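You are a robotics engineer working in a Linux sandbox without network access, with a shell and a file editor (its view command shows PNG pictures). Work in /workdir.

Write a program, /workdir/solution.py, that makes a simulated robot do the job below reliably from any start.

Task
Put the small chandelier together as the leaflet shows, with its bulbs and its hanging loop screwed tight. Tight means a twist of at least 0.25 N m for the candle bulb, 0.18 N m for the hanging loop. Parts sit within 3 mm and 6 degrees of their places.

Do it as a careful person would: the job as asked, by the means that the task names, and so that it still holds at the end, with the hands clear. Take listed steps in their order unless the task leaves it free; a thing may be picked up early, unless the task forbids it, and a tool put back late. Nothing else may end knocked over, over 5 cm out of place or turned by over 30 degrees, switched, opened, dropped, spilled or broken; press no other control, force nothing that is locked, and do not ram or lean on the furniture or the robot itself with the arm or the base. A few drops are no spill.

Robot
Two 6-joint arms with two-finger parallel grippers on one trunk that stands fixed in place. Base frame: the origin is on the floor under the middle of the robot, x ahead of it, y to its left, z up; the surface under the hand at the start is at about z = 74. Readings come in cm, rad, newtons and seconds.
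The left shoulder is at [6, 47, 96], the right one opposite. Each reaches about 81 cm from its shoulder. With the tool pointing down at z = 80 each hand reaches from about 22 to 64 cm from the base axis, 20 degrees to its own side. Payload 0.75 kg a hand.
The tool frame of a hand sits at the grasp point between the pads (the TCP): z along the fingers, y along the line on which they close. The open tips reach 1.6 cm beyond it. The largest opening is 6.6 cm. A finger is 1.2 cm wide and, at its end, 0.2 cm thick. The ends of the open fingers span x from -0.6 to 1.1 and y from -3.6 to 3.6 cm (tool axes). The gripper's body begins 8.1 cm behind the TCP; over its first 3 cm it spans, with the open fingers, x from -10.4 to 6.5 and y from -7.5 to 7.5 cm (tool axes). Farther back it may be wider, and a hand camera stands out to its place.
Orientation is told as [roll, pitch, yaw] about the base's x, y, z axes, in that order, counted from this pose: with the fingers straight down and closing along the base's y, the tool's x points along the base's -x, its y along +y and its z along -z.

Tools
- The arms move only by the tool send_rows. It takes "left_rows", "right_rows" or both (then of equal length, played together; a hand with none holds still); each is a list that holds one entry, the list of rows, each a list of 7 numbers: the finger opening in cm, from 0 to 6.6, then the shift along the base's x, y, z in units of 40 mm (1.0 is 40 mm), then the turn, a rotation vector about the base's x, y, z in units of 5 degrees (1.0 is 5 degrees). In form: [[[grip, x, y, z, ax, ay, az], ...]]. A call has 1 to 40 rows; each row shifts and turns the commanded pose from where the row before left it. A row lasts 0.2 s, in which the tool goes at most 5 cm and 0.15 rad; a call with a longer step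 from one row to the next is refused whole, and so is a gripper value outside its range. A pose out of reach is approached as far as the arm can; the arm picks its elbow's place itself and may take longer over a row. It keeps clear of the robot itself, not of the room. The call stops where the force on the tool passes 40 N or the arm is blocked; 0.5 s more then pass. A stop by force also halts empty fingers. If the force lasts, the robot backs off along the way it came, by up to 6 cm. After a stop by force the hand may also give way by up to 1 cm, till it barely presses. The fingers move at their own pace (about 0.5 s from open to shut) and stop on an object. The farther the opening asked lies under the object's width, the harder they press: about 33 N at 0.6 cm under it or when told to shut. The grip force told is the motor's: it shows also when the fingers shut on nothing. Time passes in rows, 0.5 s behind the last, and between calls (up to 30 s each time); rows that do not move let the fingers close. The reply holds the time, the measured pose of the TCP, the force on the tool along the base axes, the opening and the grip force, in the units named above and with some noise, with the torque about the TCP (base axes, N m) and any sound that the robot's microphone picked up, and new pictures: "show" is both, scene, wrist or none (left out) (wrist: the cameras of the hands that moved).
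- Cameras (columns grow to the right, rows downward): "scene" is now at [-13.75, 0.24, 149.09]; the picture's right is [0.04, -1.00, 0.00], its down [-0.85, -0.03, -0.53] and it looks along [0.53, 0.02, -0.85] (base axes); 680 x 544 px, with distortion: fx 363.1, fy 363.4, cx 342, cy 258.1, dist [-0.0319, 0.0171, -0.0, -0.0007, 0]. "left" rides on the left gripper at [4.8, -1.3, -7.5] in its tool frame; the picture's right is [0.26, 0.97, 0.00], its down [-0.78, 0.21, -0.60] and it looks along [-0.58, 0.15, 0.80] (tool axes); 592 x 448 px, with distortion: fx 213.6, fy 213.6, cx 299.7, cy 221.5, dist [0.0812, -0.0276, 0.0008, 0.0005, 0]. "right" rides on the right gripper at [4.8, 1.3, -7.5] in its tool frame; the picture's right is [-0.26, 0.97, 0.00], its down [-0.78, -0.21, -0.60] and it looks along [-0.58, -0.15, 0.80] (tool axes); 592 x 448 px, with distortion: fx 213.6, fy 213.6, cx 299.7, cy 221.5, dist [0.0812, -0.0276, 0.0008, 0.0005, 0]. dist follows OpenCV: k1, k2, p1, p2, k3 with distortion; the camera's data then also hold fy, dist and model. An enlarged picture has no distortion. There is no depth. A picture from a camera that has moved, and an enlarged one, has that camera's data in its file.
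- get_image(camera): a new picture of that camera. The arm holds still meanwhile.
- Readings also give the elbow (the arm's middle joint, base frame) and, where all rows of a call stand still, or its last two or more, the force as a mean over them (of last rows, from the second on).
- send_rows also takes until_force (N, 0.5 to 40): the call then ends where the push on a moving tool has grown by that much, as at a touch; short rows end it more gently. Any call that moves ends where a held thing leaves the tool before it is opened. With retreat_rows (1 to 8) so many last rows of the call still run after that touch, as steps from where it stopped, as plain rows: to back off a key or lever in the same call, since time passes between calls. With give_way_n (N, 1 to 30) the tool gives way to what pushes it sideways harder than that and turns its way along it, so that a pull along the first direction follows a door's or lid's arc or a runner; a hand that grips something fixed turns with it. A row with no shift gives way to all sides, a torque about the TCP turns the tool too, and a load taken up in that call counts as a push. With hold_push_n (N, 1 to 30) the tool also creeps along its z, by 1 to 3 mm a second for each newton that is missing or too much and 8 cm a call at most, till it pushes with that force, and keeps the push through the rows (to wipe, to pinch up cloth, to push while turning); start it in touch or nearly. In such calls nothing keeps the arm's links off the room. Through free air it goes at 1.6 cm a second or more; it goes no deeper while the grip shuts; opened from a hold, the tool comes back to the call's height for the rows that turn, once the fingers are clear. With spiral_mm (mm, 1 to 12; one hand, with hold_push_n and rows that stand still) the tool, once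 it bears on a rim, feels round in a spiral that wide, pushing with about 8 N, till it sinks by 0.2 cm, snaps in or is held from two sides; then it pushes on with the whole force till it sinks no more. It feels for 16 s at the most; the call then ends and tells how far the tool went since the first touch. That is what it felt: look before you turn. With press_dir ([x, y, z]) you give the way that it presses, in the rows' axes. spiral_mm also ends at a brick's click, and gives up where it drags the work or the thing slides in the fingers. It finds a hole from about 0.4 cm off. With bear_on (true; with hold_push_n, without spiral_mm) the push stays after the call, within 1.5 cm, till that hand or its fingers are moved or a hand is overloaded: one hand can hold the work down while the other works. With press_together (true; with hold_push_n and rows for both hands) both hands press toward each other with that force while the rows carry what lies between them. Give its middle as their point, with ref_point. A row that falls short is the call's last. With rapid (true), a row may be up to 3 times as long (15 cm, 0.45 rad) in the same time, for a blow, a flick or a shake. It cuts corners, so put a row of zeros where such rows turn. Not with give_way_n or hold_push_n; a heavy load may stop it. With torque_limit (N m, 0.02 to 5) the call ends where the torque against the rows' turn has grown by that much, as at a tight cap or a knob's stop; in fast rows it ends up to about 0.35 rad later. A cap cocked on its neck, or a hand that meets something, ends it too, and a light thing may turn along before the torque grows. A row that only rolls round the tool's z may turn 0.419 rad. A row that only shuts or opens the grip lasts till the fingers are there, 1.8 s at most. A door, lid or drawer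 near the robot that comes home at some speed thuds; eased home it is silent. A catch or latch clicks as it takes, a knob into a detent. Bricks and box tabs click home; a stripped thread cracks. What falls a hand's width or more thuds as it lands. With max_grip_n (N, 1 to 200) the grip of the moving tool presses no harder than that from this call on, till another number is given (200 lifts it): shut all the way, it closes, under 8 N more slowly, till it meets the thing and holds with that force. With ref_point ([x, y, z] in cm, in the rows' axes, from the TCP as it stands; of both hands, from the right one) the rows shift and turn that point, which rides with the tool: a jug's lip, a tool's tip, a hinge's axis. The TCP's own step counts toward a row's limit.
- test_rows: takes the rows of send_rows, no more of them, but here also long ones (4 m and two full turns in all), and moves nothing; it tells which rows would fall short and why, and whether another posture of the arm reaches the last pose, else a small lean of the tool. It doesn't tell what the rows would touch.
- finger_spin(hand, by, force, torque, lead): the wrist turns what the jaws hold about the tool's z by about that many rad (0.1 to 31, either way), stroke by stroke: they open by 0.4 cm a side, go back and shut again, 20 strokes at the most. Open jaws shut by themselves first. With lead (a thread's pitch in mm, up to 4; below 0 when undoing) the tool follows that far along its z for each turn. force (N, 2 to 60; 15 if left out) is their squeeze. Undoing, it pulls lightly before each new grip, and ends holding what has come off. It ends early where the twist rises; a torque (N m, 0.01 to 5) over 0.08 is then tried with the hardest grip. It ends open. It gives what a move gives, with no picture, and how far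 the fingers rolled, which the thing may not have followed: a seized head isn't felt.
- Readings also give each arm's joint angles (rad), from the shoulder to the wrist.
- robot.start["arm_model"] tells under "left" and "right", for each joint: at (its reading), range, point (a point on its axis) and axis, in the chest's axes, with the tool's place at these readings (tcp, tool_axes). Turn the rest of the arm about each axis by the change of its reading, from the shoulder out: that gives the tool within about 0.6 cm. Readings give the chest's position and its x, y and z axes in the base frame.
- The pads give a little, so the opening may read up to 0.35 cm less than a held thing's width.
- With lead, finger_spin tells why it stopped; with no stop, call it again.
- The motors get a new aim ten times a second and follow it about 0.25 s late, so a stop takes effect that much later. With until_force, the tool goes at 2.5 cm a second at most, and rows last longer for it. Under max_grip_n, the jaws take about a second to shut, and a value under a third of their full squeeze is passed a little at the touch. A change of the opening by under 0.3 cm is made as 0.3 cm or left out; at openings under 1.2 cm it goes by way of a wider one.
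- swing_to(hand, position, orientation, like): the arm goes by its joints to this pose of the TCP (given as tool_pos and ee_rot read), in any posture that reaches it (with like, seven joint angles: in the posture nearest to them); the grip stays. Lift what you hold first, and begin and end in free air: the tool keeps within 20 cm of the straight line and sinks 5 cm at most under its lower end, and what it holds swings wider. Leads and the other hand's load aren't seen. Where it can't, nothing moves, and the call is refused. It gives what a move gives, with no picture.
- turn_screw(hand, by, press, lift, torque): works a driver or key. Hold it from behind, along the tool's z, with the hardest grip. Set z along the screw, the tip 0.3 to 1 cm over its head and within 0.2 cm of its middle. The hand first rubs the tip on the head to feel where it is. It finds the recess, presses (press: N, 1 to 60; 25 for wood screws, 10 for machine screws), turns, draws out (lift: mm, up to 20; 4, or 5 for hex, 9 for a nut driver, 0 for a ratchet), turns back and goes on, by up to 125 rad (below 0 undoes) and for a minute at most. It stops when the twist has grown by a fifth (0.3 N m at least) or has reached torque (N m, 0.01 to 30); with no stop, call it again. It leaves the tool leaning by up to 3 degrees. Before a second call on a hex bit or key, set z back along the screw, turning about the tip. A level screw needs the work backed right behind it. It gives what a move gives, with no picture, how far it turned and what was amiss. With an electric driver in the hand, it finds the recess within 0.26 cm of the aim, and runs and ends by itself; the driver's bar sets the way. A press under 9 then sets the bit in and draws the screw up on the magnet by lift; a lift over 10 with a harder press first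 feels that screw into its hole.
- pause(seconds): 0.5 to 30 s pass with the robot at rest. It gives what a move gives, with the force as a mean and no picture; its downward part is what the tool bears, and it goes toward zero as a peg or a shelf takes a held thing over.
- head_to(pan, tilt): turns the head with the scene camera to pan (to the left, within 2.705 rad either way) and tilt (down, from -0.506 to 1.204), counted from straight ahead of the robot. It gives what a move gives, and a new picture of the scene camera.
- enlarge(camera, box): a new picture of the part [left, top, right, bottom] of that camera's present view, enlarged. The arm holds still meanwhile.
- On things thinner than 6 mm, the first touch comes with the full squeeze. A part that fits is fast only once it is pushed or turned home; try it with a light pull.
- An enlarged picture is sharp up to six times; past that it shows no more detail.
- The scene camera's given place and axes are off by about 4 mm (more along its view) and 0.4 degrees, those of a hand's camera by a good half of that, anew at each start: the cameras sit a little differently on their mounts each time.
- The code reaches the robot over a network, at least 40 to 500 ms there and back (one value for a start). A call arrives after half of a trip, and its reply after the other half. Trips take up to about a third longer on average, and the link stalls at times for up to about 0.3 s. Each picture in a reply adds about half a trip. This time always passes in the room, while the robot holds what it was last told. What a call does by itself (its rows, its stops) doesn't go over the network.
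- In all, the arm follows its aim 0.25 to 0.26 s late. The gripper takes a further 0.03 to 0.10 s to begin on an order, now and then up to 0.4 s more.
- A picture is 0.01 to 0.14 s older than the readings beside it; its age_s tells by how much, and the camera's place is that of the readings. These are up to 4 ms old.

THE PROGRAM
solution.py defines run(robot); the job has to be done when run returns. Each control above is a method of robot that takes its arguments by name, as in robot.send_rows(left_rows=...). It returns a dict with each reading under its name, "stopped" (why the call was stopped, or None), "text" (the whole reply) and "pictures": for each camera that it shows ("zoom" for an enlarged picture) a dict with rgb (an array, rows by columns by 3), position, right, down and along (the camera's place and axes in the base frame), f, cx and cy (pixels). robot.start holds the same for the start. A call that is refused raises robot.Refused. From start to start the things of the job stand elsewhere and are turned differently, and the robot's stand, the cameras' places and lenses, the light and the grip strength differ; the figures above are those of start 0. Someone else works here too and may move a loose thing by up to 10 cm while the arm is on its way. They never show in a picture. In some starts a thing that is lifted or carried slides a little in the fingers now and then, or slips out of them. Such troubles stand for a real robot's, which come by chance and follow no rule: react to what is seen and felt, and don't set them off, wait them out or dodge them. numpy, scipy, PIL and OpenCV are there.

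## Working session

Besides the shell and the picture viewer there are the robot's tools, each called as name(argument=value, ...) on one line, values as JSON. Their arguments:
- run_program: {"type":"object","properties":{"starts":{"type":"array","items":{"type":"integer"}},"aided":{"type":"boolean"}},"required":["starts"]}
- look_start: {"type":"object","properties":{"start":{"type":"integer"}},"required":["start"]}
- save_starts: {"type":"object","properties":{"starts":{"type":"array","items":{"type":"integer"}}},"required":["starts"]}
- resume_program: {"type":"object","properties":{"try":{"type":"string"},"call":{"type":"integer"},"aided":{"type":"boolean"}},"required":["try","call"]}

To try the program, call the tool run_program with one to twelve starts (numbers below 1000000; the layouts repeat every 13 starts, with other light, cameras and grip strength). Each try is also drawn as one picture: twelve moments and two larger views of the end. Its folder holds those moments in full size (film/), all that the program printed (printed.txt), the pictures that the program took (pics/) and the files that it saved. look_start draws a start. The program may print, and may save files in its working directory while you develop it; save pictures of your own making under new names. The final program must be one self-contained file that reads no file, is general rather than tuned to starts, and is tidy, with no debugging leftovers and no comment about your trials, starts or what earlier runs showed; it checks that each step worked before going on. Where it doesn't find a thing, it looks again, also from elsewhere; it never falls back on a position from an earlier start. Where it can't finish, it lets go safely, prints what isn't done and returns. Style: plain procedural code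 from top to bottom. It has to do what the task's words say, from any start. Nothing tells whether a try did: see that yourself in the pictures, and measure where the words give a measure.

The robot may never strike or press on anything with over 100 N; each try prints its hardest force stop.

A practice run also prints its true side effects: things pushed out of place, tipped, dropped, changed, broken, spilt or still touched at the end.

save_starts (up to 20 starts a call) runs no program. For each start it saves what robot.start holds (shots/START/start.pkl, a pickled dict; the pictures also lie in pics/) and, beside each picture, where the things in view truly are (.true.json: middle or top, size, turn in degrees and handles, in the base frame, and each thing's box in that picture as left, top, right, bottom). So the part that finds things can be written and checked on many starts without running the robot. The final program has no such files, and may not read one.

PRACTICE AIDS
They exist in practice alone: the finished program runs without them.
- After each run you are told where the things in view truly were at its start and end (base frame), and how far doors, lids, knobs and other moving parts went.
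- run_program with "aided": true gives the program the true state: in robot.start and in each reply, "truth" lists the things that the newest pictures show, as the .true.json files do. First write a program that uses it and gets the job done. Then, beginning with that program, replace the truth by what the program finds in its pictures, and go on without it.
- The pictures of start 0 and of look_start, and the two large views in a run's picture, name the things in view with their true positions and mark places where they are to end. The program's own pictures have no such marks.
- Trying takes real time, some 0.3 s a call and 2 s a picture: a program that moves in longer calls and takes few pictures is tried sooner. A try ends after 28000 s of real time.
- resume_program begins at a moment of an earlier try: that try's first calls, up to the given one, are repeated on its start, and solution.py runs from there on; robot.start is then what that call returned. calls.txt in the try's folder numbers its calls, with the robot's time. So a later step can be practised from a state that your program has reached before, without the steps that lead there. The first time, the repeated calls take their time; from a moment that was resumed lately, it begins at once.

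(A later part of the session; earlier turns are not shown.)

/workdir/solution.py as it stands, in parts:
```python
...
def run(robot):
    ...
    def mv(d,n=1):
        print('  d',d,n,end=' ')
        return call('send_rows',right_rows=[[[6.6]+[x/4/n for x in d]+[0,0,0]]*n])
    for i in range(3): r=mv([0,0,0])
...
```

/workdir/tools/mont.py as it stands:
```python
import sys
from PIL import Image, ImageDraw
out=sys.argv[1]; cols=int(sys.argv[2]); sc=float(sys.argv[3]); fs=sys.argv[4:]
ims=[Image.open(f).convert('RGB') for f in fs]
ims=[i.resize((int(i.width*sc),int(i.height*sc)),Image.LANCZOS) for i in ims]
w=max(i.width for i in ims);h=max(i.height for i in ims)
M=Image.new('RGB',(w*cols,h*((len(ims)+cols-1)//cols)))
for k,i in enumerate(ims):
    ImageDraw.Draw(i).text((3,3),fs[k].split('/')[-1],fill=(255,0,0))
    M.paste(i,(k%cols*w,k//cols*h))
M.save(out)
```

```bash
cd /workdir && ls runs runs/004*; cat runs/004*/printed.txt | sed 's/send_rows//' | cut -c1-900
```

```text
runs:
002_start1
003_start0
004_start0

runs/004_start0:
calls.txt
film
film.png
log.pkl
pics
printed.txt
solution.py
/workdir/runs/004_start0 2
swing_to 0.74 1.6 [44.81, -10.06, 99.14] [-0.009, 0.014, -0.002] [-12.1, -12.0, -5.1] [0.19, -0.12, 0.02] [0.759, 0.719, 0.0, 0.702, 0.003, 1.738, 0.761] None
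time_s: 1.6
left_tool_pos: [40.22, 25.13, 103.42]
left_ee_rot: [0.01, 0.012, -0.003]
left_ft_force: [-1.5, 0.6, -1.3]
left_wrist_torque: [-0.06, -0.01, -0.04]
left_grip_width: 6.6
left_grip_force: 0.0
left_joint angles: [0.569, 0.171, 0.0, 1.44, -0.002, 1.55, 0.565]
left_elbow: [15.19, 41.08, 124.59]
right_tool_pos: [44.81, -10.06, 99.14]
right_ee_rot: [-0.009, 0.014, -0.002]
right_ft_force: [-12.1, -12.0, -5.1]
right_wrist_torque: [0.19, -0.12, 0.02]
right_grip_width: 6.6
right_grip_force: 0.0
right_joint angles: [0.759, 0.719, 0.0, 0.702, 0.003, 1.738, 0.761]
right_elbow: [23.6, -30.3, 114.6]
chest position: [-0.01, 0.0, 96.01]
chest axes: [[1.0, 0.0, 0.0], [0.0, 1.0, 0.0], [0.0, 0.0, 1.0]]
head pan, tilt: [0.035, 1.012]
dict_keys(['stopped', 'text', 'time_s', 'left_tool_pos', 'left_ee_rot', 'left_ft_force', 'left_wrist_torque', 'left_grip_width', 'left_grip_force', 'left_joint angles', 'left_elbow', 'right_tool_pos', 'right_ee_rot', 'right_ft_force', 'right_wrist_torque', 'right_grip_width', 'right_grip_force', 'right_joint angles', 'right_elbow', 'chest position', 'chest axes', 'head pan, tilt', 'truth', 'pictures'])
  d [0, 0, 0] 1  0.38 2.5 [44.82, -10.05, 99.15] [-0.009, 0.014, -0.002] [-12.4, -13.1, -6.8] [0.24, -0.13, 0.0] [0.759, 0.721, 0.0, 0.7, 0.003, 1.738, 0.761] None
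  d [0, 0, 0] 1  0.35 3.4 [44.82, -10.05, 99.15] [-0.009, 0.014, -0.002] [-13.1, -12.7, -5.5] [0.26, -0.13, -0.03] [0.759, 0.721, 0.0, 0.7, 0.003, 1.738, 0.761] None
  d [0, 0, 0] 1  0.35 4.2 [44.82, -10.05, 99.15] [-0.009, 0.014, -0.002] [-13.5, -11.9, -5.5] [0.26, -0.19, -0.01] [0.759, 0.721, 0.0, 0.7, 0.003, 1.738, 0.761] None
time_s: 4.2
left_tool_pos: [40.22, 25.13, 103.42]
left_ee_rot: [0.01, 0.012, -0.003]
left_ft_force: [-1.6, 1.6, -1.6]
left_mean force: [-1.83, 1.41, -1.29]
left_wrist_torque: [-0.04, 0.01, 0.0]
left_grip_width: 6.6
left_grip_force: 0.1
left_joint angles: [0.569, 0.171, 0.0, 1.44, -0.002, 1.55, 0.565]
left_elbow: [15.19, 41.08, 124.59]
right_tool_pos: [44.82, -10.05, 99.15]
right_ee_rot: [-0.009, 0.014, -0.002]
right_ft_force: [-13.5, -11.9, -5.5]
right_mean force: [-13.22, -12.51, -5.69]
right_wrist_torque: [0.26, -0.19, -0.01]
right_grip_width: 6.6
right_grip_force: 0.1
right_joint angles: [0.759, 0.721, 0.0, 0.7, 0.003, 1.738, 0.761]
right_elbow: [23.6, -30.3, 114.6]
right joints allow a turn about the tool's z of: [2.269, -3.665]
chest position: [-0.01, 0.0, 96.01]
chest axes: [[1.0, 0.0, 0.0], [0.0, 1.0, 0.0], [0.0, 0.0, 1.0]]
head pan, tilt: [0.035, 1.012]
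  d [0.1, 0, 0] 1  0.35 5.1 [44.85, -10.03, 99.13] [-0.009, 0.014, 0.0] [-12.9, -12.7, -5.4] [0.22, -0.14, -0.04] [0.759, 0.723, 0.0, 0.696, 0.003, 1.74, 0.759] None
  d [0.1, 0, 0] 1  0.61 6.0 [44.88, -9.99, 99.12] [-0.009, 0.014, 0.0] [-13.1, -12.4, -5.8] [0.24, -0.17, 0.0] [0.759, 0.724, 0.0, 0.693, 0.003, 1.74, 0.759] None
  d [0.1, 0, 0] 1  0.35 6.8 [45.0, -9.94, 99.19] [-0.009, 0.012, 0.002] [-13.7, -13.0, -6.0] [0.23, -0.15, -0.03] [0.759, 0.735, 0.0, 0.672, 0.003, 1.751, 0.757] None
  d [0.1, 0, 0] 1  0.38 7.7 [45.15, -9.97, 99.14] [-0.009, 0.014, 0.0] [-13.9, -12.8, -4.9] [0.19, -0.15, 0.04] [0.756, 0.74, 0.0, 0.665, 0.003, 1.754, 0.756] None
  d [0.1, 0, 0] 1  0.37 8.6 [45.19, -9.92, 99.09] [-0.009, 0.014, 0.0] [-14.1, -12.7, -6.4] [0.23, -0.15, -0.01] [0.756, 0.744, 0.0, 0.66, 0.003, 1.756, 0.756] None
  d [0.1, 0, 0] 1  0.36 9.5 [45.33, -9.9, 99.14] [-0.009, 0.014, 0.0] [-13.7, -12.8, -5.5] [0.22, -0.13, 0.04] [0.756, 0.754, 0.0, 0.637, 0.003, 1.766, 0.754] None
  d [0.1, 0, 0] 1  0.39 10.4 [45.47, -9.84, 99.16] [-0.009, 0.014, 0.0] [-11.2, -10.3, -4.3] [0.2, -0.06, 0.02] [0.754, 0.764, 0.0, 0.62, 0.003, 1.773, 0.754] None
  d [0.1, 0, 0] 1  0.66 11.4 [45.54, -9.87, 99.15] [-0.009, 0.014, 0.0] [-13.5, -12.5, -5.3] [0.24, -0.13, 0.02] [0.752, 0.764, 0.0, 0.62, 0.003, 1.775, 0.752] None
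  d [0.1, 0, 0] 1  0.44 12.5 [45.66, -9.95, 99.15] [-0.009, 0.014, 0.0] [-14.5, -12.7, -5.6] [0.21, -0.13, -0.01] [0.75, 0.77, 0.0, 0.609, 0.003, 1.778, 0.75] None
  d [0.1, 0, 0] 1  0.35 13.3 [45.74, -9.95, 99.15] [-0.009, 0.014, 0.0] [-12.1, -11.1, -4.4] [0.16, -0.08, -0.01] [0.749, 0.773, 0.0, 0.602, 0.003, 1.782, 0.749] None
  d [-0.1, 0, 0] 1  0.34 14.2 [45.74, -9.96, 99.15] [-0.009, 0.014, 0.0] [-10.8, -9.8, -2.3] [0.14, -0.02, 0.02] [0.749, 0.773, 0.0, 0.602, 0.003, 1.782, 0.749] None
  d [-0.1, 0, 0] 1  0.37 15.1 [45.75, -9.95, 99.15] [-0.009, 0.014, 0.0] [4.1, 3.9, 4.5] [-0.12, 0.22, -0.02] [0.749, 0.773, 0.0, 0.602, 0.003, 1.782, 0.749] None
  d [-0.1, 0, 0] 1  0.37 16.0 [45.74, -9.99, 98.9] [-0.012, 0.016, 0.0] [8.2, 7.7, 4.5] [-0.14, 0.26, 0.02] [0.749, 0.773, 0.0, 0.611, 0.003, 1.778, 0.749] None
  d [-0.1, 0, 0] 1  0.62 16.9 [45.66, -10.06, 98.44] [-0.017, 0.024, -0.002] [12.8, 11.9, 4.4] [-0.11, 0.23, 0.02] [0.749, 0.773, 0.0, 0.627, 0.003, 1.772, 0.749] None
  d [-0.1, 0, 0] 1  0.39 17.7 [45.6, -10.14, 98.05] [-0.023, 0.028, -0.002] [15.9, 14.9, 5.1] [-0.14, 0.25, 0.02] [0.749, 0.775, 0.0, 0.639, 0.003, 1.766, 0.75] None
  d [-0.1, 0, 0] 1  0.38 18.6 [45.45, -10.07, 97.89] [-0.026, 0.031, -0.002] [18.1, 15.9, 5.0] [-0.13, 0.2, 0.01] [0.752, 0.773, 0.0, 0.648, 0.003, 1.763, 0.752] None
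  d [-0.1, 0, 0] 1  0.39 19.5 [45.42, -10.09, 97.86] [-0.025, 0.031, -0.002] [18.5, 16.0, 4.5] [-0.16, 0.21, 0.01] [0.752, 0.768, 0.0, 0.654, 0.003, 1.758, 0.752] None
  d [-0.1, 0, 0] 1  0.37 20.3 [45.42, -10.09, 97.86] [-0.025, 0.031, -0.002] [17.8, 15.1, 4.6] [-0.15, 0.24, 0.01] [0.752, 0.768, 0.0, 0.654, 0.003, 1.758, 0.752] None
  d [-0.1, 0, 0] 1  0.4 21.3 [45.25, -9.98, 97.83] [-0.025, 0.031, -0.002] [18.3, 16.1, 4.0] [-0.15, 0.24, 0.01] [0.754, 0.764, 0.0, 0.665, 0.003, 1.754, 0.756] None
  d [-0.1, 0, 0] 1  0.58 22.2 [45.12, -10.04, 97.84] [-0.024, 0.03, -0.001] [17.2, 16.6, 4.6] [-0.1, 0.19, 0.01] [0.756, 0.754, 0.0, 0.684, 0.003, 1.744, 0.756] None
  d [0, 0.1, 0] 1  0.36 23.1 [45.1, -10.05, 97.85] [-0.024, 0.03, -0.001] [17.5, 15.1, 4.8] [-0.11, 0.26, -0.01] [0.756, 0.752, 0.0, 0.684, 0.003, 1.744, 0.756] None
  d [0, 0.1, 0] 1  0.38 23.9 [45.07, -9.94, 98.05] [-0.023, 0.028, -0.001] [-3.6, -3.6, -4.6] [0.19, -0.16, 0.03] [0.757, 0.752, 0.0, 0.679, 0.003, 1.745, 0.757] None
  d [0, 0.1, 0] 1  0.35 24.8 [45.06, -9.91, 98.05] [-0.023, 0.028, -0.001] [-3.3, -3.1, -4.7] [0.21, -0.13, 0.0] [0.757, 0.752, 0.0, 0.679, 0.003, 1.745, 0.759] None
  d [0, 0.1, 0] 1  0.36 25.6 [45.01, -9.79, 98.27] [-0.019, 0.025, 0.0] [-5.6, -5.3, -4.3] [0.26, -0.17, 0.05] [0.761, 0.752, 0.0, 0.672, 0.003, 1.749, 0.761] None
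  d [0, 0.1, 0] 1  0.36 26.5 [44.95, -9.68, 98.54] [-0.016, 0.021, 0.0] [-8.4, -8.2, -5.6] [0.24, -0.11, 0.01] [0.763, 0.752, 0.0, 0.663, 0.003, 1.754, 0.763] None
  d [0, 0.1, 0] 1  0.6 27.4 [45.0, -9.58, 99.02] [-0.01, 0.014, -0.002] [-11.5, -12.3, -6.0] [0.25, -0.17, 0.02] [0.763, 0.752, 0.0, 0.648, 0.003, 1.761, 0.764] None
  d [0, 0.1, 0] 1  0.36 28.3 [44.96, -9.52, 99.08] [-0.009, 0.014, -0.002] [-13.6, -13.3, -5.0] [0.21, -0.17, 0.03] [0.764, 0.752, 0.0, 0.642, 0.003, 1.763, 0.766] None
  d [0, 0.1, 0] 1  0.36 29.1 [45.01, -9.4, 99.09] [-0.009, 0.014, -0.002] [-13.6, -13.2, -5.4] [0.22, -0.11, 0.01] [0.766, 0.761, 0.0, 0.628, 0.003, 1.77, 0.768] None
  d [0, 0.1, 0] 1  0.38 30.0 [44.95, -9.24, 99.12] [-0.009, 0.012, -0.002] [-13.3, -13.8, -6.1] [0.23, -0.14, 0.02] [0.77, 0.764, 0.0, 0.62, 0.003, 1.773, 0.77] None
  d [0, 0.1, 0] 1  0.46 31.1 [45.01, -9.12, 99.18] [-0.009, 0.012, -0.002] [-4.9, -5.1, -1.2] [0.0, 0.04, 0.05] [0.77, 0.777, 0.0, 0.595, 0.003, 1.785, 0.771] None
  d [0, -0.1, 0] 1  0.36 31.9 [45.02, -9.11, 99.18] [-0.009, 0.012, -0.002] [5.7, 4.7, 4.7] [-0.11, 0.22, 0.06] [0.77, 0.777, 0.0, 0.595, 0.003, 1.785, 0.771] None
  d [0, -0.1, 0] 1  0.69 32.9 [44.99, -9.16, 98.88] [-0.012, 0.016, -0.002] [7.5, 8.1, 5.0] [-0.09, 0.25, 0.01] [0.77, 0.777, 0.0, 0.604, 0.003, 1.78, 0.771] None
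  d [0, -0.1, 0] 1  0.4 33.8 [44.92, -9.26, 98.38] [-0.019, 0.024, -0.002] [12.5, 12.1, 4.3] [-0.13, 0.24, 0.06] [0.77, 0.777, 0.0, 0.621, 0.003, 1.773, 0.771] None
  d [0, -0.1, 0] 1  0.38 34.6 [44.91, -9.26, 98.15] [-0.021, 0.026, -0.002] [13.2, 13.4, 4.5] [-0.15, 0.19, 0.01] [0.77, 0.777, 0.0, 0.628, 0.003, 1.77, 0.77] None
  d [0, -0.1, 0] 1  0.42 35.5 [44.93, -9.33, 98.05] [-0.023, 0.028, 0.0] [15.0, 15.3, 4.3] [-0.14, 0.24, 0.01] [0.768, 0.778, 0.0, 0.632, 0.003, 1.768, 0.768] None
  d [0, -0.1, 0] 1  1.87 36.4 [44.86, -9.37, 97.82] [-0.026, 0.031, 0.0] [17.4, 16.9, 4.3] [-0.12, 0.23, 0.01] [0.768, 0.773, 0.0, 0.648, 0.003, 1.761, 0.768] None
  d [0, -0.1, 0] 1  0.44 37.4 [44.92, -9.51, 97.84] [-0.026, 0.031, 0.0] [18.2, 16.3, 4.3] [-0.13, 0.24, -0.01] [0.766, 0.77, 0.0, 0.651, 0.003, 1.759, 0.764] None
  d [0, -0.1, 0] 1  0.79 38.2 [44.92, -9.58, 97.88] [-0.026, 0.031, 0.0] [16.8, 16.8, 3.4] [-0.13, 0.23, -0.01] [0.764, 0.766, 0.0, 0.658, 0.003, 1.756, 0.763] None
  d [0, -0.1, 0] 1  0.43 39.1 [44.84, -9.74, 97.9] [-0.025, 0.03, 0.0] [16.6, 16.2, 5.3] [-0.12, 0.22, -0.01] [0.763, 0.756, 0.0, 0.679, 0.003, 1.747, 0.763] None
  d [0, -0.1, 0] 1  0.43 40.0 [44.88, -9.79, 97.9] [-0.025, 0.03, 0.0] [17.4, 15.4, 3.2] [-0.09, 0.22, -0.01] [0.763, 0.754, 0.0, 0.679, 0.003, 1.747, 0.761] None
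  d [0, 0, 0.1] 1  0.44 40.9 [44.86, -9.83, 98.02] [-0.025, 0.03, 0.0] [16.1, 16.1, 4.3] [-0.07, 0.19, 0.01] [0.763, 0.75, 0.0, 0.682, 0.003, 1.747, 0.761] None
  d [0, 0, 0.1] 1  0.43 41.7 [44.86, -9.83, 98.02] [-0.025, 0.03, 0.0] [16.9, 16.2, 4.4] [-0.12, 0.2, -0.03] [0.763, 0.75, 0.0, 0.682, 0.003, 1.747, 0.761] None
  d [0, 0, 0.1] 1  0.42 42.6 [44.83, -9.86, 98.05] [-0.026, 0.031, 0.0] [1.9, 2.1, -3.4] [0.23, -0.14, 0.01] [0.763, 0.75, 0.0, 0.682, 0.003, 1.749, 0.761] None
  d [0, 0, 0.1] 1  0.68 43.5 [44.82, -9.88, 98.29] [-0.025, 0.029, 0.002] [-3.5, -1.7, -4.6] [0.22, -0.14, 0.04] [0.763, 0.75, 0.0, 0.674, 0.003, 1.756, 0.761] None
  d [0, 0, 0.1] 1  0.42 44.3 [44.81, -9.93, 98.38] [-0.025, 0.029, 0.0] [-2.7, -2.3, -5.5] [0.23, -0.17, 0.01] [0.761, 0.75, 0.0, 0.67, 0.003, 1.761, 0.759] None
  d [0, 0, 0.1] 1  0.41 45.2 [44.8, -9.97, 98.55] [-0.026, 0.031, 0.0] [-1.4, -2.1, -4.2] [0.23, -0.16, 0.02] [0.761, 0.75, 0.0, 0.665, 0.003, 1.766, 0.759] None
  d [0, 0, 0.1] 1  0.4 46.1 [44.8, -9.97, 98.55] [-0.026, 0.031, 0.0] [-2.2, -2.3, -5.4] [0.24, -0.16, -0.01] [0.761, 0.75, 0.0, 0.665, 0.003, 1.766, 0.759] None
  d [0, 0, 0.1] 1  0.42 47.0 [44.86, -9.89, 99.04] [-0.019, 0.024, 0.0] [-4.0, -2.6, -4.7] [0.27, -0.16, 0.01] [0.761, 0.75, 0.0, 0.649, 0.003, 1.775, 0.759] None
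  d [0, 0, 0.1] 1  0.39 47.8 [44.86, -9.89, 99.04] [-0.019, 0.024, 0.0] [-2.6, -1.9, -4.8] [0.21, -0.15, 0.03] [0.761, 0.75, 0.0, 0.649, 0.003, 1.775, 0.759] None
  d [0, 0, 0.1] 1  0.63 48.7 [44.85, -9.92, 99.26] [-0.019, 0.024, 0.0] [-6.4, -5.1, -4.8] [0.2, -0.17, -0.03] [0.761, 0.75, 0.0, 0.642, 0.003, 1.782, 0.759] None
  d [0, 0, -0.1] 1  0.38 49.6 [44.85, -9.92, 99.26] [-0.019, 0.024, 0.0] [5.0, 6.1, 1.8] [-0.08, 0.14, -0.02] [0.761, 0.75, 0.0, 0.642, 0.003, 1.782, 0.759] None
  d [0, 0, -0.1] 1  0.37 50.5 [44.85, -9.92, 99.26] [-0.019, 0.024, 0.0] [5.1, 4.9, 1.7] [-0.06, 0.19, 0.0] [0.761, 0.75, 0.0, 0.642, 0.003, 1.782, 0.759] None
  d [0, 0, -0.1] 1  0.36 51.4 [44.89, -9.88, 99.24] [-0.018, 0.023, 0.0] [11.2, 11.8, 4.4] [-0.16, 0.26, -0.05] [0.761, 0.75, 0.0, 0.642, 0.003, 1.778, 0.759] None
  d [0, 0, -0.1] 1  0.37 52.2 [44.86, -9.88, 99.04] [-0.019, 0.024, 0.0] [13.4, 12.2, 4.3] [-0.11, 0.23, -0.02] [0.761, 0.75, 0.0, 0.649, 0.003, 1.773, 0.759] None
  d [0, 0, -0.1] 1  0.4 53.2 [44.88, -9.9, 98.81] [-0.021, 0.026, 0.0] [10.5, 11.1, 2.8] [-0.09, 0.21, -0.01] [0.761, 0.75, 0.0, 0.656, 0.003, 1.768, 0.759] None
  d [0, 0, -0.1] 1  0.56 54.1 [44.88, -9.9, 98.81] [-0.021, 0.026, 0.0] [2.3, 3.0, 0.2] [-0.09, 0.16, -0.01] [0.761, 0.75, 0.0, 0.656, 0.003, 1.768, 0.759] None
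  d [0, 0, -0.1] 1  0.38 55.0 [44.93, -9.85, 98.8] [-0.019, 0.023, 0.0] [9.4, 9.3, 2.8] [-0.12, 0.25, -0.01] [0.761, 0.75, 0.0, 0.656, 0.003, 1.765, 0.759] None
  d [0, 0, -0.1] 1  0.41 55.8 [44.91, -9.84, 98.36] [-0.021, 0.026, 0.0] [13.3, 13.6, 4.9] [-0.12, 0.23, 0.0] [0.761, 0.75, 0.0, 0.672, 0.003, 1.754, 0.759] None
  d [0, 0, -0.1] 1  0.43 56.7 [44.91, -9.83, 98.16] [-0.022, 0.028, 0.0] [15.3, 13.6, 4.0] [-0.1, 0.23, 0.02] [0.761, 0.75, 0.0, 0.679, 0.003, 1.749, 0.759] None
  d [0, 0, -0.1] 1  0.43 57.6 [44.91, -9.83, 98.15] [-0.022, 0.028, 0.0] [15.0, 15.3, 5.2] [-0.15, 0.25, 0.02] [0.761, 0.75, 0.0, 0.679, 0.003, 1.749, 0.759] None
  d [3, 0, 0] 3  0.6 58.8 [47.43, -9.92, 99.11] [-0.009, 0.014, 0.0] [-8.0, -6.2, -2.2] [0.18, -0.12, 0.01] [0.73, 0.934, 0.0, 0.297, 0.003, 1.929, 0.73] None
  d [-3, 0, 0] 3  0.92 60.1 [44.82, -9.89, 97.85] [-0.024, 0.03, 0.0] [16.9, 15.8, 4.3] [-0.11, 0.19, 0.04] [0.761, 0.747, 0.0, 0.696, 0.003, 1.738, 0.761] None
  d [-3, 0, 0] 3  0.61 61.4 [41.85, -10.1, 98.14] [-0.024, 0.028, 0.0] [13.9, 14.8, 2.6] [-0.13, 0.21, 0.01] [0.799, 0.618, 0.0, 0.916, 0.003, 1.646, 0.798] None
  d [3, 0, 0] 3  0.57 62.7 [44.48, -10.03, 99.22] [-0.008, 0.014, -0.002] [-13.0, -12.2, -5.1] [0.21, -0.16, 0.02] [0.764, 0.705, 0.0, 0.724, 0.003, 1.728, 0.764] None
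  d [0, 3, 0] 3  0.57 64.0 [44.53, -7.19, 99.17] [-0.01, 0.012, 0.0] [-10.5, -10.2, -4.3] [0.2, -0.11, 0.01] [0.801, 0.892, 0.0, 0.375, 0.003, 1.89, 0.799] None
  d [0, -3, 0] 3  0.78 65.2 [44.58, -9.91, 97.94] [-0.024, 0.029, -0.002] [16.4, 15.7, 4.4] [-0.11, 0.23, 0.04] [0.764, 0.735, 0.0, 0.714, 0.003, 1.731, 0.766] None
  d [0, -3, 0] 3  0.58 66.6 [44.66, -12.85, 98.05] [-0.023, 0.029, -0.002] [14.7, 12.7, 3.2] [-0.08, 0.27, -0.01] [0.723, 0.625, 0.0, 0.908, 0.003, 1.648, 0.723] None
  d [0, 3, 0] 3  0.66 68.1 [44.67, -10.14, 99.17] [-0.009, 0.014, 0.0] [-13.5, -12.4, -5.2] [0.23, -0.14, 0.02] [0.759, 0.707, 0.0, 0.723, 0.003, 1.728, 0.759] None
  d [0, 0, 3] 3  0.6 69.3 [44.73, -10.09, 102.07] [-0.009, 0.012, 0.002] [-12.6, -12.9, -6.1] [0.21, -0.19, 0.04] [0.761, 0.761, 0.0, 0.525, 0.003, 1.871, 0.759] None
  d [0, 0, -3] 3  0.92 70.6 [44.78, -10.04, 97.88] [-0.026, 0.031, -0.002] [16.9, 15.1, 4.5] [-0.11, 0.21, 0.03] [0.761, 0.74, 0.0, 0.709, 0.003, 1.735, 0.761] None
  d [0, 0, -3] 3  0.61 71.9 [44.64, -10.15, 94.88] [-0.026, 0.031, -0.002] [14.8, 15.2, 2.8] [-0.14, 0.23, -0.01] [0.761, 0.717, 0.0, 0.848, 0.003, 1.616, 0.761] None
  d [0, 0, 3] 3  0.58 73.2 [44.62, -10.18, 98.33] [-0.018, 0.023, -0.002] [-5.9, -5.4, -5.3] [0.18, -0.12, -0.03] [0.761, 0.716, 0.0, 0.737, 0.003, 1.719, 0.761] None
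pause 1.3 76.8 [44.61, -10.18, 98.35] [-0.018, 0.023, -0.002] [-6.1, -6.4, -5.2] [0.25, -0.14, 0.02] [0.761, 0.716, 0.0, 0.737, 0.003, 1.719, 0.761] None
{'stopped': None, 'text': 'right hand would fall short: row 1, 2 (row 1: the arm is stretched; short by 1.1 cm and 0.0 rad; no clear posture reaches the last pose from here)', 'right hand would fall short': 'row 1, 2 (row 1: the arm is stretched; short by 1.1 cm and 0.0 rad; no clear posture reaches the last pose from here)', 'truth': [{'name': 'chandelier frame', 'centre': [52.9, 3.6, 81.9], 'size': [23.8, 21.1, 15.8], 'yaw': -94.0, 'tilt': 0, 'foot_top_z': [74.0, 89.8]}, {'name': 'shade cup', 'centre': [29.4, 21.8, 74.8], 'size': [5.6, 5.6, 1.7], 'yaw': -3.0, 'tilt': 0, 'foot_top_z': [74.0, 75.7]}, {'name': 'opal shade', 'centre': [70.7, 14.9, 78.9], 'size': [6.0, 6.0, 9.8], 'yaw': 119.0, 'tilt': 0, 'foot_top_z': [74.0, 83.8]}, {'name': 'shade cup', 'centre': [34.1, 8.0, 74.8], 'size': [5.6, 5.6, 1.7], 'yaw': -136.0, 'tilt': 0, 'foot_top_z': [74.0, 75.7]}, {'name': 'opal shade', 'centr
```

```bash
cd /workdir && mkdir -p src && cat > src/kin.py <<'E'
import numpy as np
from scipy.spatial.transform import Rotation as Rot
SIDE={'left':1,'right':-1}
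UPPER,BEND,FORE,HAND=30.585,0.19595,30.0,19.98
DOWN=np.diag([-1.,1,-1])
def rz(a): c,s=np.cos(a),np.sin(a); return np.array([[c,-s,0],[s,c,0],[0,0,1.]])
def ry(a): c,s=np.cos(a),np.sin(a); return np.array([[c,0,s],[0,1.,0],[-s,0,c]])
def chain(h,q):
    S=np.array([6,47.*SIDE[h],96])
    R1=rz(q[0]); E=S+UPPER*(R1@ry(q[1]+BEND))[:,2]
    R3=R1@ry(q[1]+q[2]); W=E+FORE*R3[:,2]
    R4=R3@rz(q[3]); R=R4@ry(q[4])@rz(q[5])
    return W+HAND*R[:,2],R,np.array([S,S,E,W,W,W]),np.array([R1[:,2],R1[:,1],R1[:,1],R3[:,2],R4[:,1],R[:,2]])
def fk(h,q): return chain(h,q)[:2]
def jac(h,q):
    p,R,P,A=chain(h,q)
    return np.vstack([np.cross(A,p-P).T,A.T])
def qread(r,h):
    q=np.array(r[h+'_joint angles'])[[0,1,3,4,5,6]]
    return q*np.array([-SIDE[h],1,1,-SIDE[h],1,-SIDE[h]])
def rpy(e): return Rot.from_euler('xyz',e).as_matrix()@DOWN
def ikn(h,p,R,q):
    q=q.copy()
    for i in range(20):
        p0,R0=fk(h,q); e=np.r_[p-p0,Rot.from_matrix(R@R0.T).as_rotvec()]
        q+=np.clip(np.linalg.solve(jac(h,q),e),-.2,.2)
    return q
E
cat > tmp/a.py <<'E'
import sys; sys.path.insert(0,'src')
from kin import *
import pickle
np.set_printoptions(precision=2,suppress=True,linewidth=200,floatmode='fixed',sign=' ')
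L=pickle.load(open('runs/004_start0/log.pkl','rb'))
p=np.array([45,-10,100.]);h='right'
for n,k,r in L:
    if n=='send_rows': p=p+4*np.array(k['right_rows'][0])[:,1:4].sum(0)
    q=qread(r,h); qm=ikn(h,np.array(r[h+'_tool_pos']),rpy(r[h+'_ee_rot']),q)
    qc=ikn(h,p,DOWN,q)
    J=jac(h,q); tau=J.T@np.r_[np.array(r[h+'_ft_force'])/100,r[h+'_wrist_torque']]
    print(np.round((qm-q)*1000).astype(int),np.round((qc-qm)*1000).astype(int),tau)
E
python3 tmp/a.py | awk 'NR>3 && NR<66'
```

```text
[ 1 -1  0  0  0  1] [  0  -1 -26  -3  11  -3] [ 0.35  2.07  4.08  0.18  3.26  0.01]
[ 0 -1  1  0 -1  1] [ -2   2 -32  -3  14  -2] [-0.21  2.08  4.12 -0.01  3.34  0.04]
[ 1  2 -2  0  1  1] [ -3   4 -36  -3  16  -4] [ 0.02  2.26  4.19  0.06  3.30 -0.00]
[ 0 -2  4 -1 -3  1] [ -4   2 -31  -2  14  -2] [-0.02  2.36  4.34  0.06  3.49  0.03]
[ 0  0 -2  0  0  1] [ -2  -1 -28  -3  12  -3] [ 0.17  1.81  4.03  0.08  3.52 -0.04]
[ 1  0 -2  0  0  1] [ -4   1 -33  -3  16  -4] [ 0.23  2.61  4.45  0.14  3.50  0.01]
[-1 -1  2  0 -1  2] [ -4  -2 -25  -3  11  -4] [ 0.10  2.13  4.10  0.09  3.48 -0.04]
[ 0  1 -2  0  2  1] [ -4  -8 -14  -3   6  -4] [ 0.12  1.67  3.27  0.14  2.85 -0.02]
[ 1  3 -6  0  2  1] [ -4  -4 -21  -3   9  -4] [ 0.08  2.04  3.94  0.11  3.40 -0.02]
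[ 0  0  0  0  1  1] [ -3  -1 -28  -3  12  -3] [ 0.32  2.20  4.14  0.18  3.59  0.01]
[ 0  1 -2  0  1  1] [ -3   1 -31  -3  14  -3] [ 0.06  1.70  3.44  0.08  3.10  0.01]
[ 0  1 -1  0  1  1] [ -1  -5 -20  -3   9  -2] [ 0.12  0.68  2.62  0.13  2.80 -0.02]
[ 0  2 -3  0  2  1] [  0 -12  -7  -3   2  -1] [ 0.01 -2.02 -1.87  0.07 -0.87  0.02]
[ 0  1 -1 -1  0  0] [  1 -17  -6  -2   3   1] [ 0.04 -1.83 -2.64  0.09 -1.94 -0.02]
[-1  0 -1  1 -1  2] [  3 -22 -12  -4   5   0] [ 0.01 -1.71 -3.63  0.08 -3.22 -0.02]
[ 0 -3  4 -1 -3  1] [  4 -26 -18  -2   8   2] [ 0.05 -2.05 -4.52  0.09 -4.03 -0.02]
[ 0 -2  1 -1 -1  2] [  2 -32 -14  -2   5   0] [-0.41 -2.03 -4.93 -0.10 -4.53 -0.01]
[-1  0  3  0 -1  2] [  4 -33 -12  -3   5   2] [-0.52 -1.70 -4.83 -0.16 -4.58 -0.01]
[-1  0  3  0 -1  2] [  5 -38  -2  -3   1   3] [-0.61 -1.76 -4.67 -0.17 -4.34 -0.01]
[ 1  0  0  0 -2  1] [  3 -40  -1  -3   1   1] [-0.43 -1.44 -4.71 -0.10 -4.55 -0.01]
[ 0 -2  2  0 -2  1] [  3 -34 -12  -3   7   2] [ 0.15 -1.84 -4.95  0.11 -4.53 -0.01]
[ 0 -1  4  0 -3  1] [  4 -27 -23  -3  12   3] [-0.57 -1.88 -4.80 -0.10 -4.31  0.01]
[ 1  2 -3  0  3  2] [  4 -25 -20  -3   9   3] [-0.04  2.13  1.89  0.00  0.74 -0.03]
[ 2  3 -4  0  4  1] [  5 -21 -28  -3  13   3] [ 0.01  2.20  1.84  0.06  0.63 -0.00]
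[ 0  1 -2  1  1  0] [  4 -14 -32  -4  16   4] [ 0.07  1.84  2.15  0.08  1.21 -0.05]
[ 0 -1  1  0 -1  0] [  3  -7 -36  -3  17   3] [-0.05  2.48  3.18  0.07  2.07 -0.01]
[ 1 -1 -1  0 -1  2] [  3  -2 -29  -3  15   1] [-0.48  2.45  3.96 -0.12  3.04 -0.02]
[ 1  0  2  0 -1  1] [  4   3 -36  -3  17   1] [-0.06  1.84  3.99 -0.00  3.52 -0.03]
[ 0  0 -2  0  0  0] [  4  -1 -29  -3  14   1] [-0.02  2.11  4.10  0.07  3.54 -0.01]
[-1  1 -1 -1  0  2] [  2   1 -33  -2  16   0] [-0.32  2.45  4.28 -0.06  3.55 -0.02]
[ 0 -1  1 -1 -1  1] [  2  -4 -21  -2  10   0] [-0.08  0.46  1.37 -0.01  1.44 -0.05]
[ 0  0 -1 -1  0  1] [  1 -11  -8  -2   4  -1] [-0.27 -2.09 -2.17 -0.03 -1.22 -0.06]
[-1 -1  3  0 -1  1] [  0 -15 -10  -3   5  -2] [ 0.33 -2.16 -2.79  0.23 -1.94 -0.01]
[-1 -1  3  0 -1  0] [  0 -21 -17  -3   7  -3] [ 0.04 -1.65 -3.56  0.08 -3.19 -0.06]
[-1  0  2  0 -2  1] [ -2 -27 -13  -3   7  -4] [ 0.23 -1.78 -3.88  0.11 -3.48 -0.01]
[ 0 -1  1  0  0  0] [ -2 -33  -6  -3   2  -2] [ 0.31 -1.63 -4.22  0.18 -3.98 -0.01]
[ 0  2 -3  0  1  0] [ -4 -36  -8  -3   4  -4] [ 0.03 -1.63 -4.75  0.09 -4.56 -0.01]
[ 0  1  0  0  1  2] [ -3 -37  -5  -3   2  -3] [-0.49 -1.60 -4.76 -0.10 -4.58  0.01]
[ 1  2 -2  0  2  2] [ -3 -39   0  -3  -1  -3] [ 0.25 -1.13 -4.43  0.16 -4.46  0.01]
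[ 1 -2  2  0 -1  1] [ -3 -30 -16  -3   7  -3] [ 0.10 -2.18 -4.98  0.11 -4.35  0.01]
[-1  0  2  0 -1  2] [ -3 -35  -7  -3   3  -3] [-0.51 -1.05 -4.38 -0.09 -4.39  0.01]
[-1  2 -2  0  1  1] [ -3 -32 -12  -3   5  -3] [ 0.27 -1.65 -4.66  0.18 -4.33 -0.01]
[-1  2 -2  0  1  1] [ -3 -31 -18  -3  10  -3] [-0.03 -1.65 -4.75  0.05 -4.41  0.03]
[-1  1 -1  0  1  1] [ -3 -28 -24  -3  13  -3] [ 0.12  1.63  0.28  0.11 -0.85 -0.01]
[-1 -1  2 -1 -2 -1] [ -3 -25 -26  -2  13  -1] [ 0.68  2.13  1.65  0.30  0.45 -0.04]
[ 1 -3  7 -1 -5  3] [ -3 -22 -33  -2  16  -3] [ 0.12  2.58  1.85  0.09  0.38 -0.01]
[ 0  0  2  0 -1  2] [ -2 -22 -29  -3  11  -2] [-0.28  1.92  1.31 -0.05  0.18 -0.02]
[ 0  0  2  0 -1  2] [ -2 -21 -35  -3  16  -2] [-0.09  2.53  1.76  0.03  0.31  0.01]
[ 0 -2  4  0 -4  3] [ -2 -18 -27  -3  15  -3] [ 0.48  2.08  1.75  0.25  0.60 -0.01]
[ 0 -2  4  0 -4  3] [ -2 -16 -34  -3  20  -3] [ 0.26  2.23  1.61  0.13  0.35 -0.03]
[ 0 -1  2  0 -3  2] [ -2 -15 -32  -3  16  -2] [ 0.36  2.05  2.32  0.16  1.34  0.03]
[ 0 -1  2  0 -3  2] [ -2 -17 -25  -3  11  -2] [ 0.50 -0.55 -1.51  0.22 -1.40  0.02]
[ 0 -1  2  0 -3  2] [ -2 -19 -18  -3   7  -2] [ 0.01 -0.50 -1.35  0.09 -1.22 -0.00]
[ 0  1 -1  0  1  2] [ -2 -22  -9  -3   2  -2] [ 0.38 -1.54 -3.35  0.21 -2.92  0.05]
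[ 0 -1  3  0 -1  3] [ -2 -22 -14  -3   5  -3] [-0.25 -1.52 -3.69 -0.00 -3.35  0.02]
[ 0  0  1  0  0  2] [ -2 -24 -13  -3   4  -2] [ 0.41 -0.86 -2.89  0.23 -2.81  0.01]
[ 0  0  1  0  0  2] [ -2 -26  -7  -3  -1  -2] [ 0.30  0.18 -0.44  0.16 -0.57  0.01]
[ 0  0  2 -1 -1  2] [ -2 -27  -1  -2  -1  -2] [ 0.12 -0.87 -2.54  0.13 -2.36  0.01]
[ 0  0  1  0 -2  3] [ -2 -28 -11  -3   6  -2] [ 0.35 -1.94 -4.12  0.20 -3.51 -0.00]
[ 0  1 -2  0  0  3] [ -2 -31  -9  -3   5  -2] [-0.37 -1.47 -4.14 -0.05 -3.82 -0.02]
[ 0  1 -1  0 -1  3] [ -2 -32  -4  -3   1  -2] [ 0.40 -2.05 -4.59  0.21 -3.95 -0.02]
[-1 -1  1  0 -2  0] [ -7 -39  -1  -3 -28  -8] [ 0.41  0.70  1.41  0.19  1.80 -0.01]
```

```bash
cd /workdir && cat > tmp/exp.py <<'E'
import pickle
LOG=[]
def euler(R): return [float(x) for x in Rot.from_matrix(R@DOWN).as_euler('xyz')]
def pose(h,p,tilt=0,roll=0):
    az=np.arctan2(p[1]-47*SIDE[h],p[0]-6)
    return rz(az)@ry(np.pi-np.radians(tilt))@rz(np.radians(roll))
def run(robot):
    def call(name,**k):
        try: r=getattr(robot,name)(**k)
        except robot.Refused as e:
            print('refused',name,k,e); return None
        LOG.append((name,k,{a:(b if a!='pictures' else {c:{x:y for x,y in p.items() if x!='rgb'} for c,p in b.items()}) for a,b in r.items()}))
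        return r
    def go(h,p,R): return call('swing_to',hand=h,position=[float(x) for x in p],orientation=euler(R))
    def zoom(cam,pic,P,rad):
        d=np.array(P)-pic['position']; z=d@pic['along']
        x,y=d@pic['right']/z,d@pic['down']/z; r2=x*x+y*y; k=1+pic['dist'][0]*r2+pic['dist'][1]*r2*r2
        u,v=pic['cx']+pic['f']*x*k,pic['cy']+pic['f']*y*k
        H,W=pic['rgb'].shape[:2]
        b=min(H/2,max(H/12,pic['f']*rad/z)); a=b*W/H
        u=np.clip(u,a,W-a); v=np.clip(v,b,H-b)
        call('enlarge',camera=cam,box=[float(u-a),float(v-b),float(u+a),float(v+b)])
    go('left',[30,50,105],DOWN)
    sc=call('head_to',pan=0,tilt=0.85)['pictures']['scene']
    for R,p in ((DOWN,[30,-15,100]),(rz(np.pi/2)@DOWN,[30,-15,100]),(pose('right',[40,0],90,0),[40,0,110]),(pose('right',[40,0],90,90),[40,0,110])):
        go('right',p,R); zoom('scene',sc,np.array(p)-9*R[:,2],15)
    def look(h,p,R,items):
        if go(h,p,R) is None: return
        pic=call('get_image',camera=h)['pictures'][h]
        for P,rad in items: zoom(h,pic,P,rad)
    look('right',[30,-15,100],DOWN,[])
    look('right',[23.9,-20.4,86],rz(1)@DOWN,[([23.9,-20.4,80],4),([35.8,-7.6,75.6],5)])
    look('right',[26.6,-2.1,88],rz(1)@DOWN,[])
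    look('right',[26.6,-2.1,80],rz(0)@DOWN,[([26.6,-2.1,75],4)])
    look('right',[26.6,-2.1,80],rz(1.5)@DOWN,[([26.6,-2.1,75],4),([34.1,8,75],4)])
    look('right',[35.8,-7.6,81],rz(.4)@DOWN,[([35.8,-7.6,75.6],4.5),([46.5,-6,80],4)])
    look('right',[40,-15,90],rz(.8)@DOWN,[([46.5,-6,80],4),([52.9,3.6,88],3),([52.9,3.6,78],6)])
    look('right',[35.5,-32.6,90],rz(.5)@DOWN,[])
    look('right',[35.5,-32.6,80],rz(.5)@DOWN,[([35.5,-32.6,75],3.5),([48.5,-19.5,75],8)])
    look('right',[29,-36,79],rz(.5)@DOWN,[([35.5,-32.6,75],3.5)])
    go('right',[30,-40,100],DOWN)
    look('left',[29.4,21.8,92],rz(-.8)@DOWN,[])
    look('left',[29.4,21.8,80],rz(-.8)@DOWN,[([29.4,21.8,75],4),([34.1,8,75],4)])
    look('left',[34,25,80],rz(0)@DOWN,[([48.4,25.4,79],7)])
    look('left',[34,25,91],rz(0)@DOWN,[])
    look('left',[51,25.4,90],rz(0)@DOWN,[([48.4,25.4,80],6)])
    look('left',[40,20,95],rz(-.8)@DOWN,[([47.9,14,80],4),([52.9,3.6,88],3)])
    look('left',[26.6,4,90],rz(-1.5)@DOWN,[])
    look('left',[26.6,4,79],rz(-1.5)@DOWN,[([26.6,-2.1,75],3)])
    pickle.dump(LOG,open('log.pkl','wb'))
E
cat src/kin.py tmp/exp.py > solution.py
```

```text
(no output)
```

run_program(starts=[0], aided=true)

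```text
start 0: the program ran to its end; ended at 51 s after 67 calls; force stops 0; side effects: none; picture: runs/005_start0/film.png
truly, at the start (base frame, cm): chandelier frame middle [52.9, 3.6, 81.9], turned -94.0 degrees; shade cup middle [29.4, 21.8, 74.8], turned -3.0 degrees; opal shade middle [70.7, 14.9, 78.9], turned 119.0 degrees; shade cup middle [34.1, 8.0, 74.8], turned -136.0 degrees; opal shade middle [48.4, 25.4, 78.9], turned 138.0 degrees; shade cup middle [66.7, 31.7, 74.8], turned 109.0 degrees; opal shade middle [52.7, 44.1, 78.9], turned 80.0 degrees; stem sleeve middle [23.9, -20.4, 78.0], turned -145.0 degrees; stem collar middle [35.5, -32.6, 75.0], turned -40.0 degrees; candle bulb middle [58.0, -14.1, 75.6], turned -162.0 degrees; candle bulb middle [35.8, -7.6, 75.6], turned -158.0 degrees; candle bulb middle [51.2, -28.7, 75.6], turned -69.0 degrees; hanging loop middle [26.6, -2.1, 74.9], turned -6.0 degrees; bulb block middle [48.5, -19.5, 75.1], turned 0.0 degrees
truly, at the end (base frame, cm): chandelier frame middle [52.9, 3.6, 81.9], turned -94.0 degrees; shade cup middle [29.4, 21.8, 74.8], turned -3.0 degrees; opal shade middle [70.7, 14.9, 78.9], turned 119.0 degrees; shade cup middle [34.1, 8.0, 74.8], turned -136.0 degrees; opal shade middle [48.4, 25.4, 78.9], turned 138.0 degrees; shade cup middle [66.7, 31.7, 74.8], turned 109.0 degrees; opal shade middle [52.7, 44.1, 78.9], turned 80.0 degrees; stem sleeve middle [23.9, -20.4, 78.0], turned -145.0 degrees; stem collar middle [35.5, -32.6, 75.0], turned -40.0 degrees; candle bulb middle [58.0, -14.1, 75.6], turned -162.0 degrees; candle bulb middle [35.8, -7.6, 75.6], turned -158.0 degrees; candle bulb middle [51.2, -28.7, 75.6], turned -69.0 degrees;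 hanging loop middle [26.6, -2.1, 74.9], turned -6.0 degrees; bulb block middle [48.5, -19.5, 75.1], turned 0.0 degrees
solution.py:53: UserWarning: Gimbal lock detected. Setting third angle to zero since it is not possible to uniquely determine all angles.
  go('right',p,R); zoom('scene',sc,np.array(p)-9*R[:,2],15)
```

```bash
cd /workdir/runs/005*/pics && ls *.png | tr '\n' ' '; python3 /workdir/tools/mont.py /workdir/tmp/a.png 2 1 $(ls *zoom.png | head -4); python3 /workdir/tools/mont.py /workdir/tmp/b.png 4 0.85 $(ls *zoom.png | tail -n +5)
```

```text
000_left.png 000_right.png 000_scene.png 002_scene.png 004_zoom.png 006_zoom.png 009_zoom.png 011_zoom.png 014_right.png 016_right.png 017_zoom.png 018_zoom.png 020_right.png 023_right.png 024_zoom.png 026_right.png 027_zoom.png 028_zoom.png 030_right.png 031_zoom.png 033_zoom.png 035_right.png 036_zoom.png 037_zoom.png 038_zoom.png 040_right.png 043_right.png 044_zoom.png 045_zoom.png 047_right.png 048_zoom.png 052_left.png 054_left.png 055_zoom.png 056_zoom.png 058_left.png 059_zoom.png 062_left.png 064_left.png 065_zoom.png 067_left.png 068_zoom.png 069_zoom.png 072_left.png 074_left.png 075_zoom.png 
```

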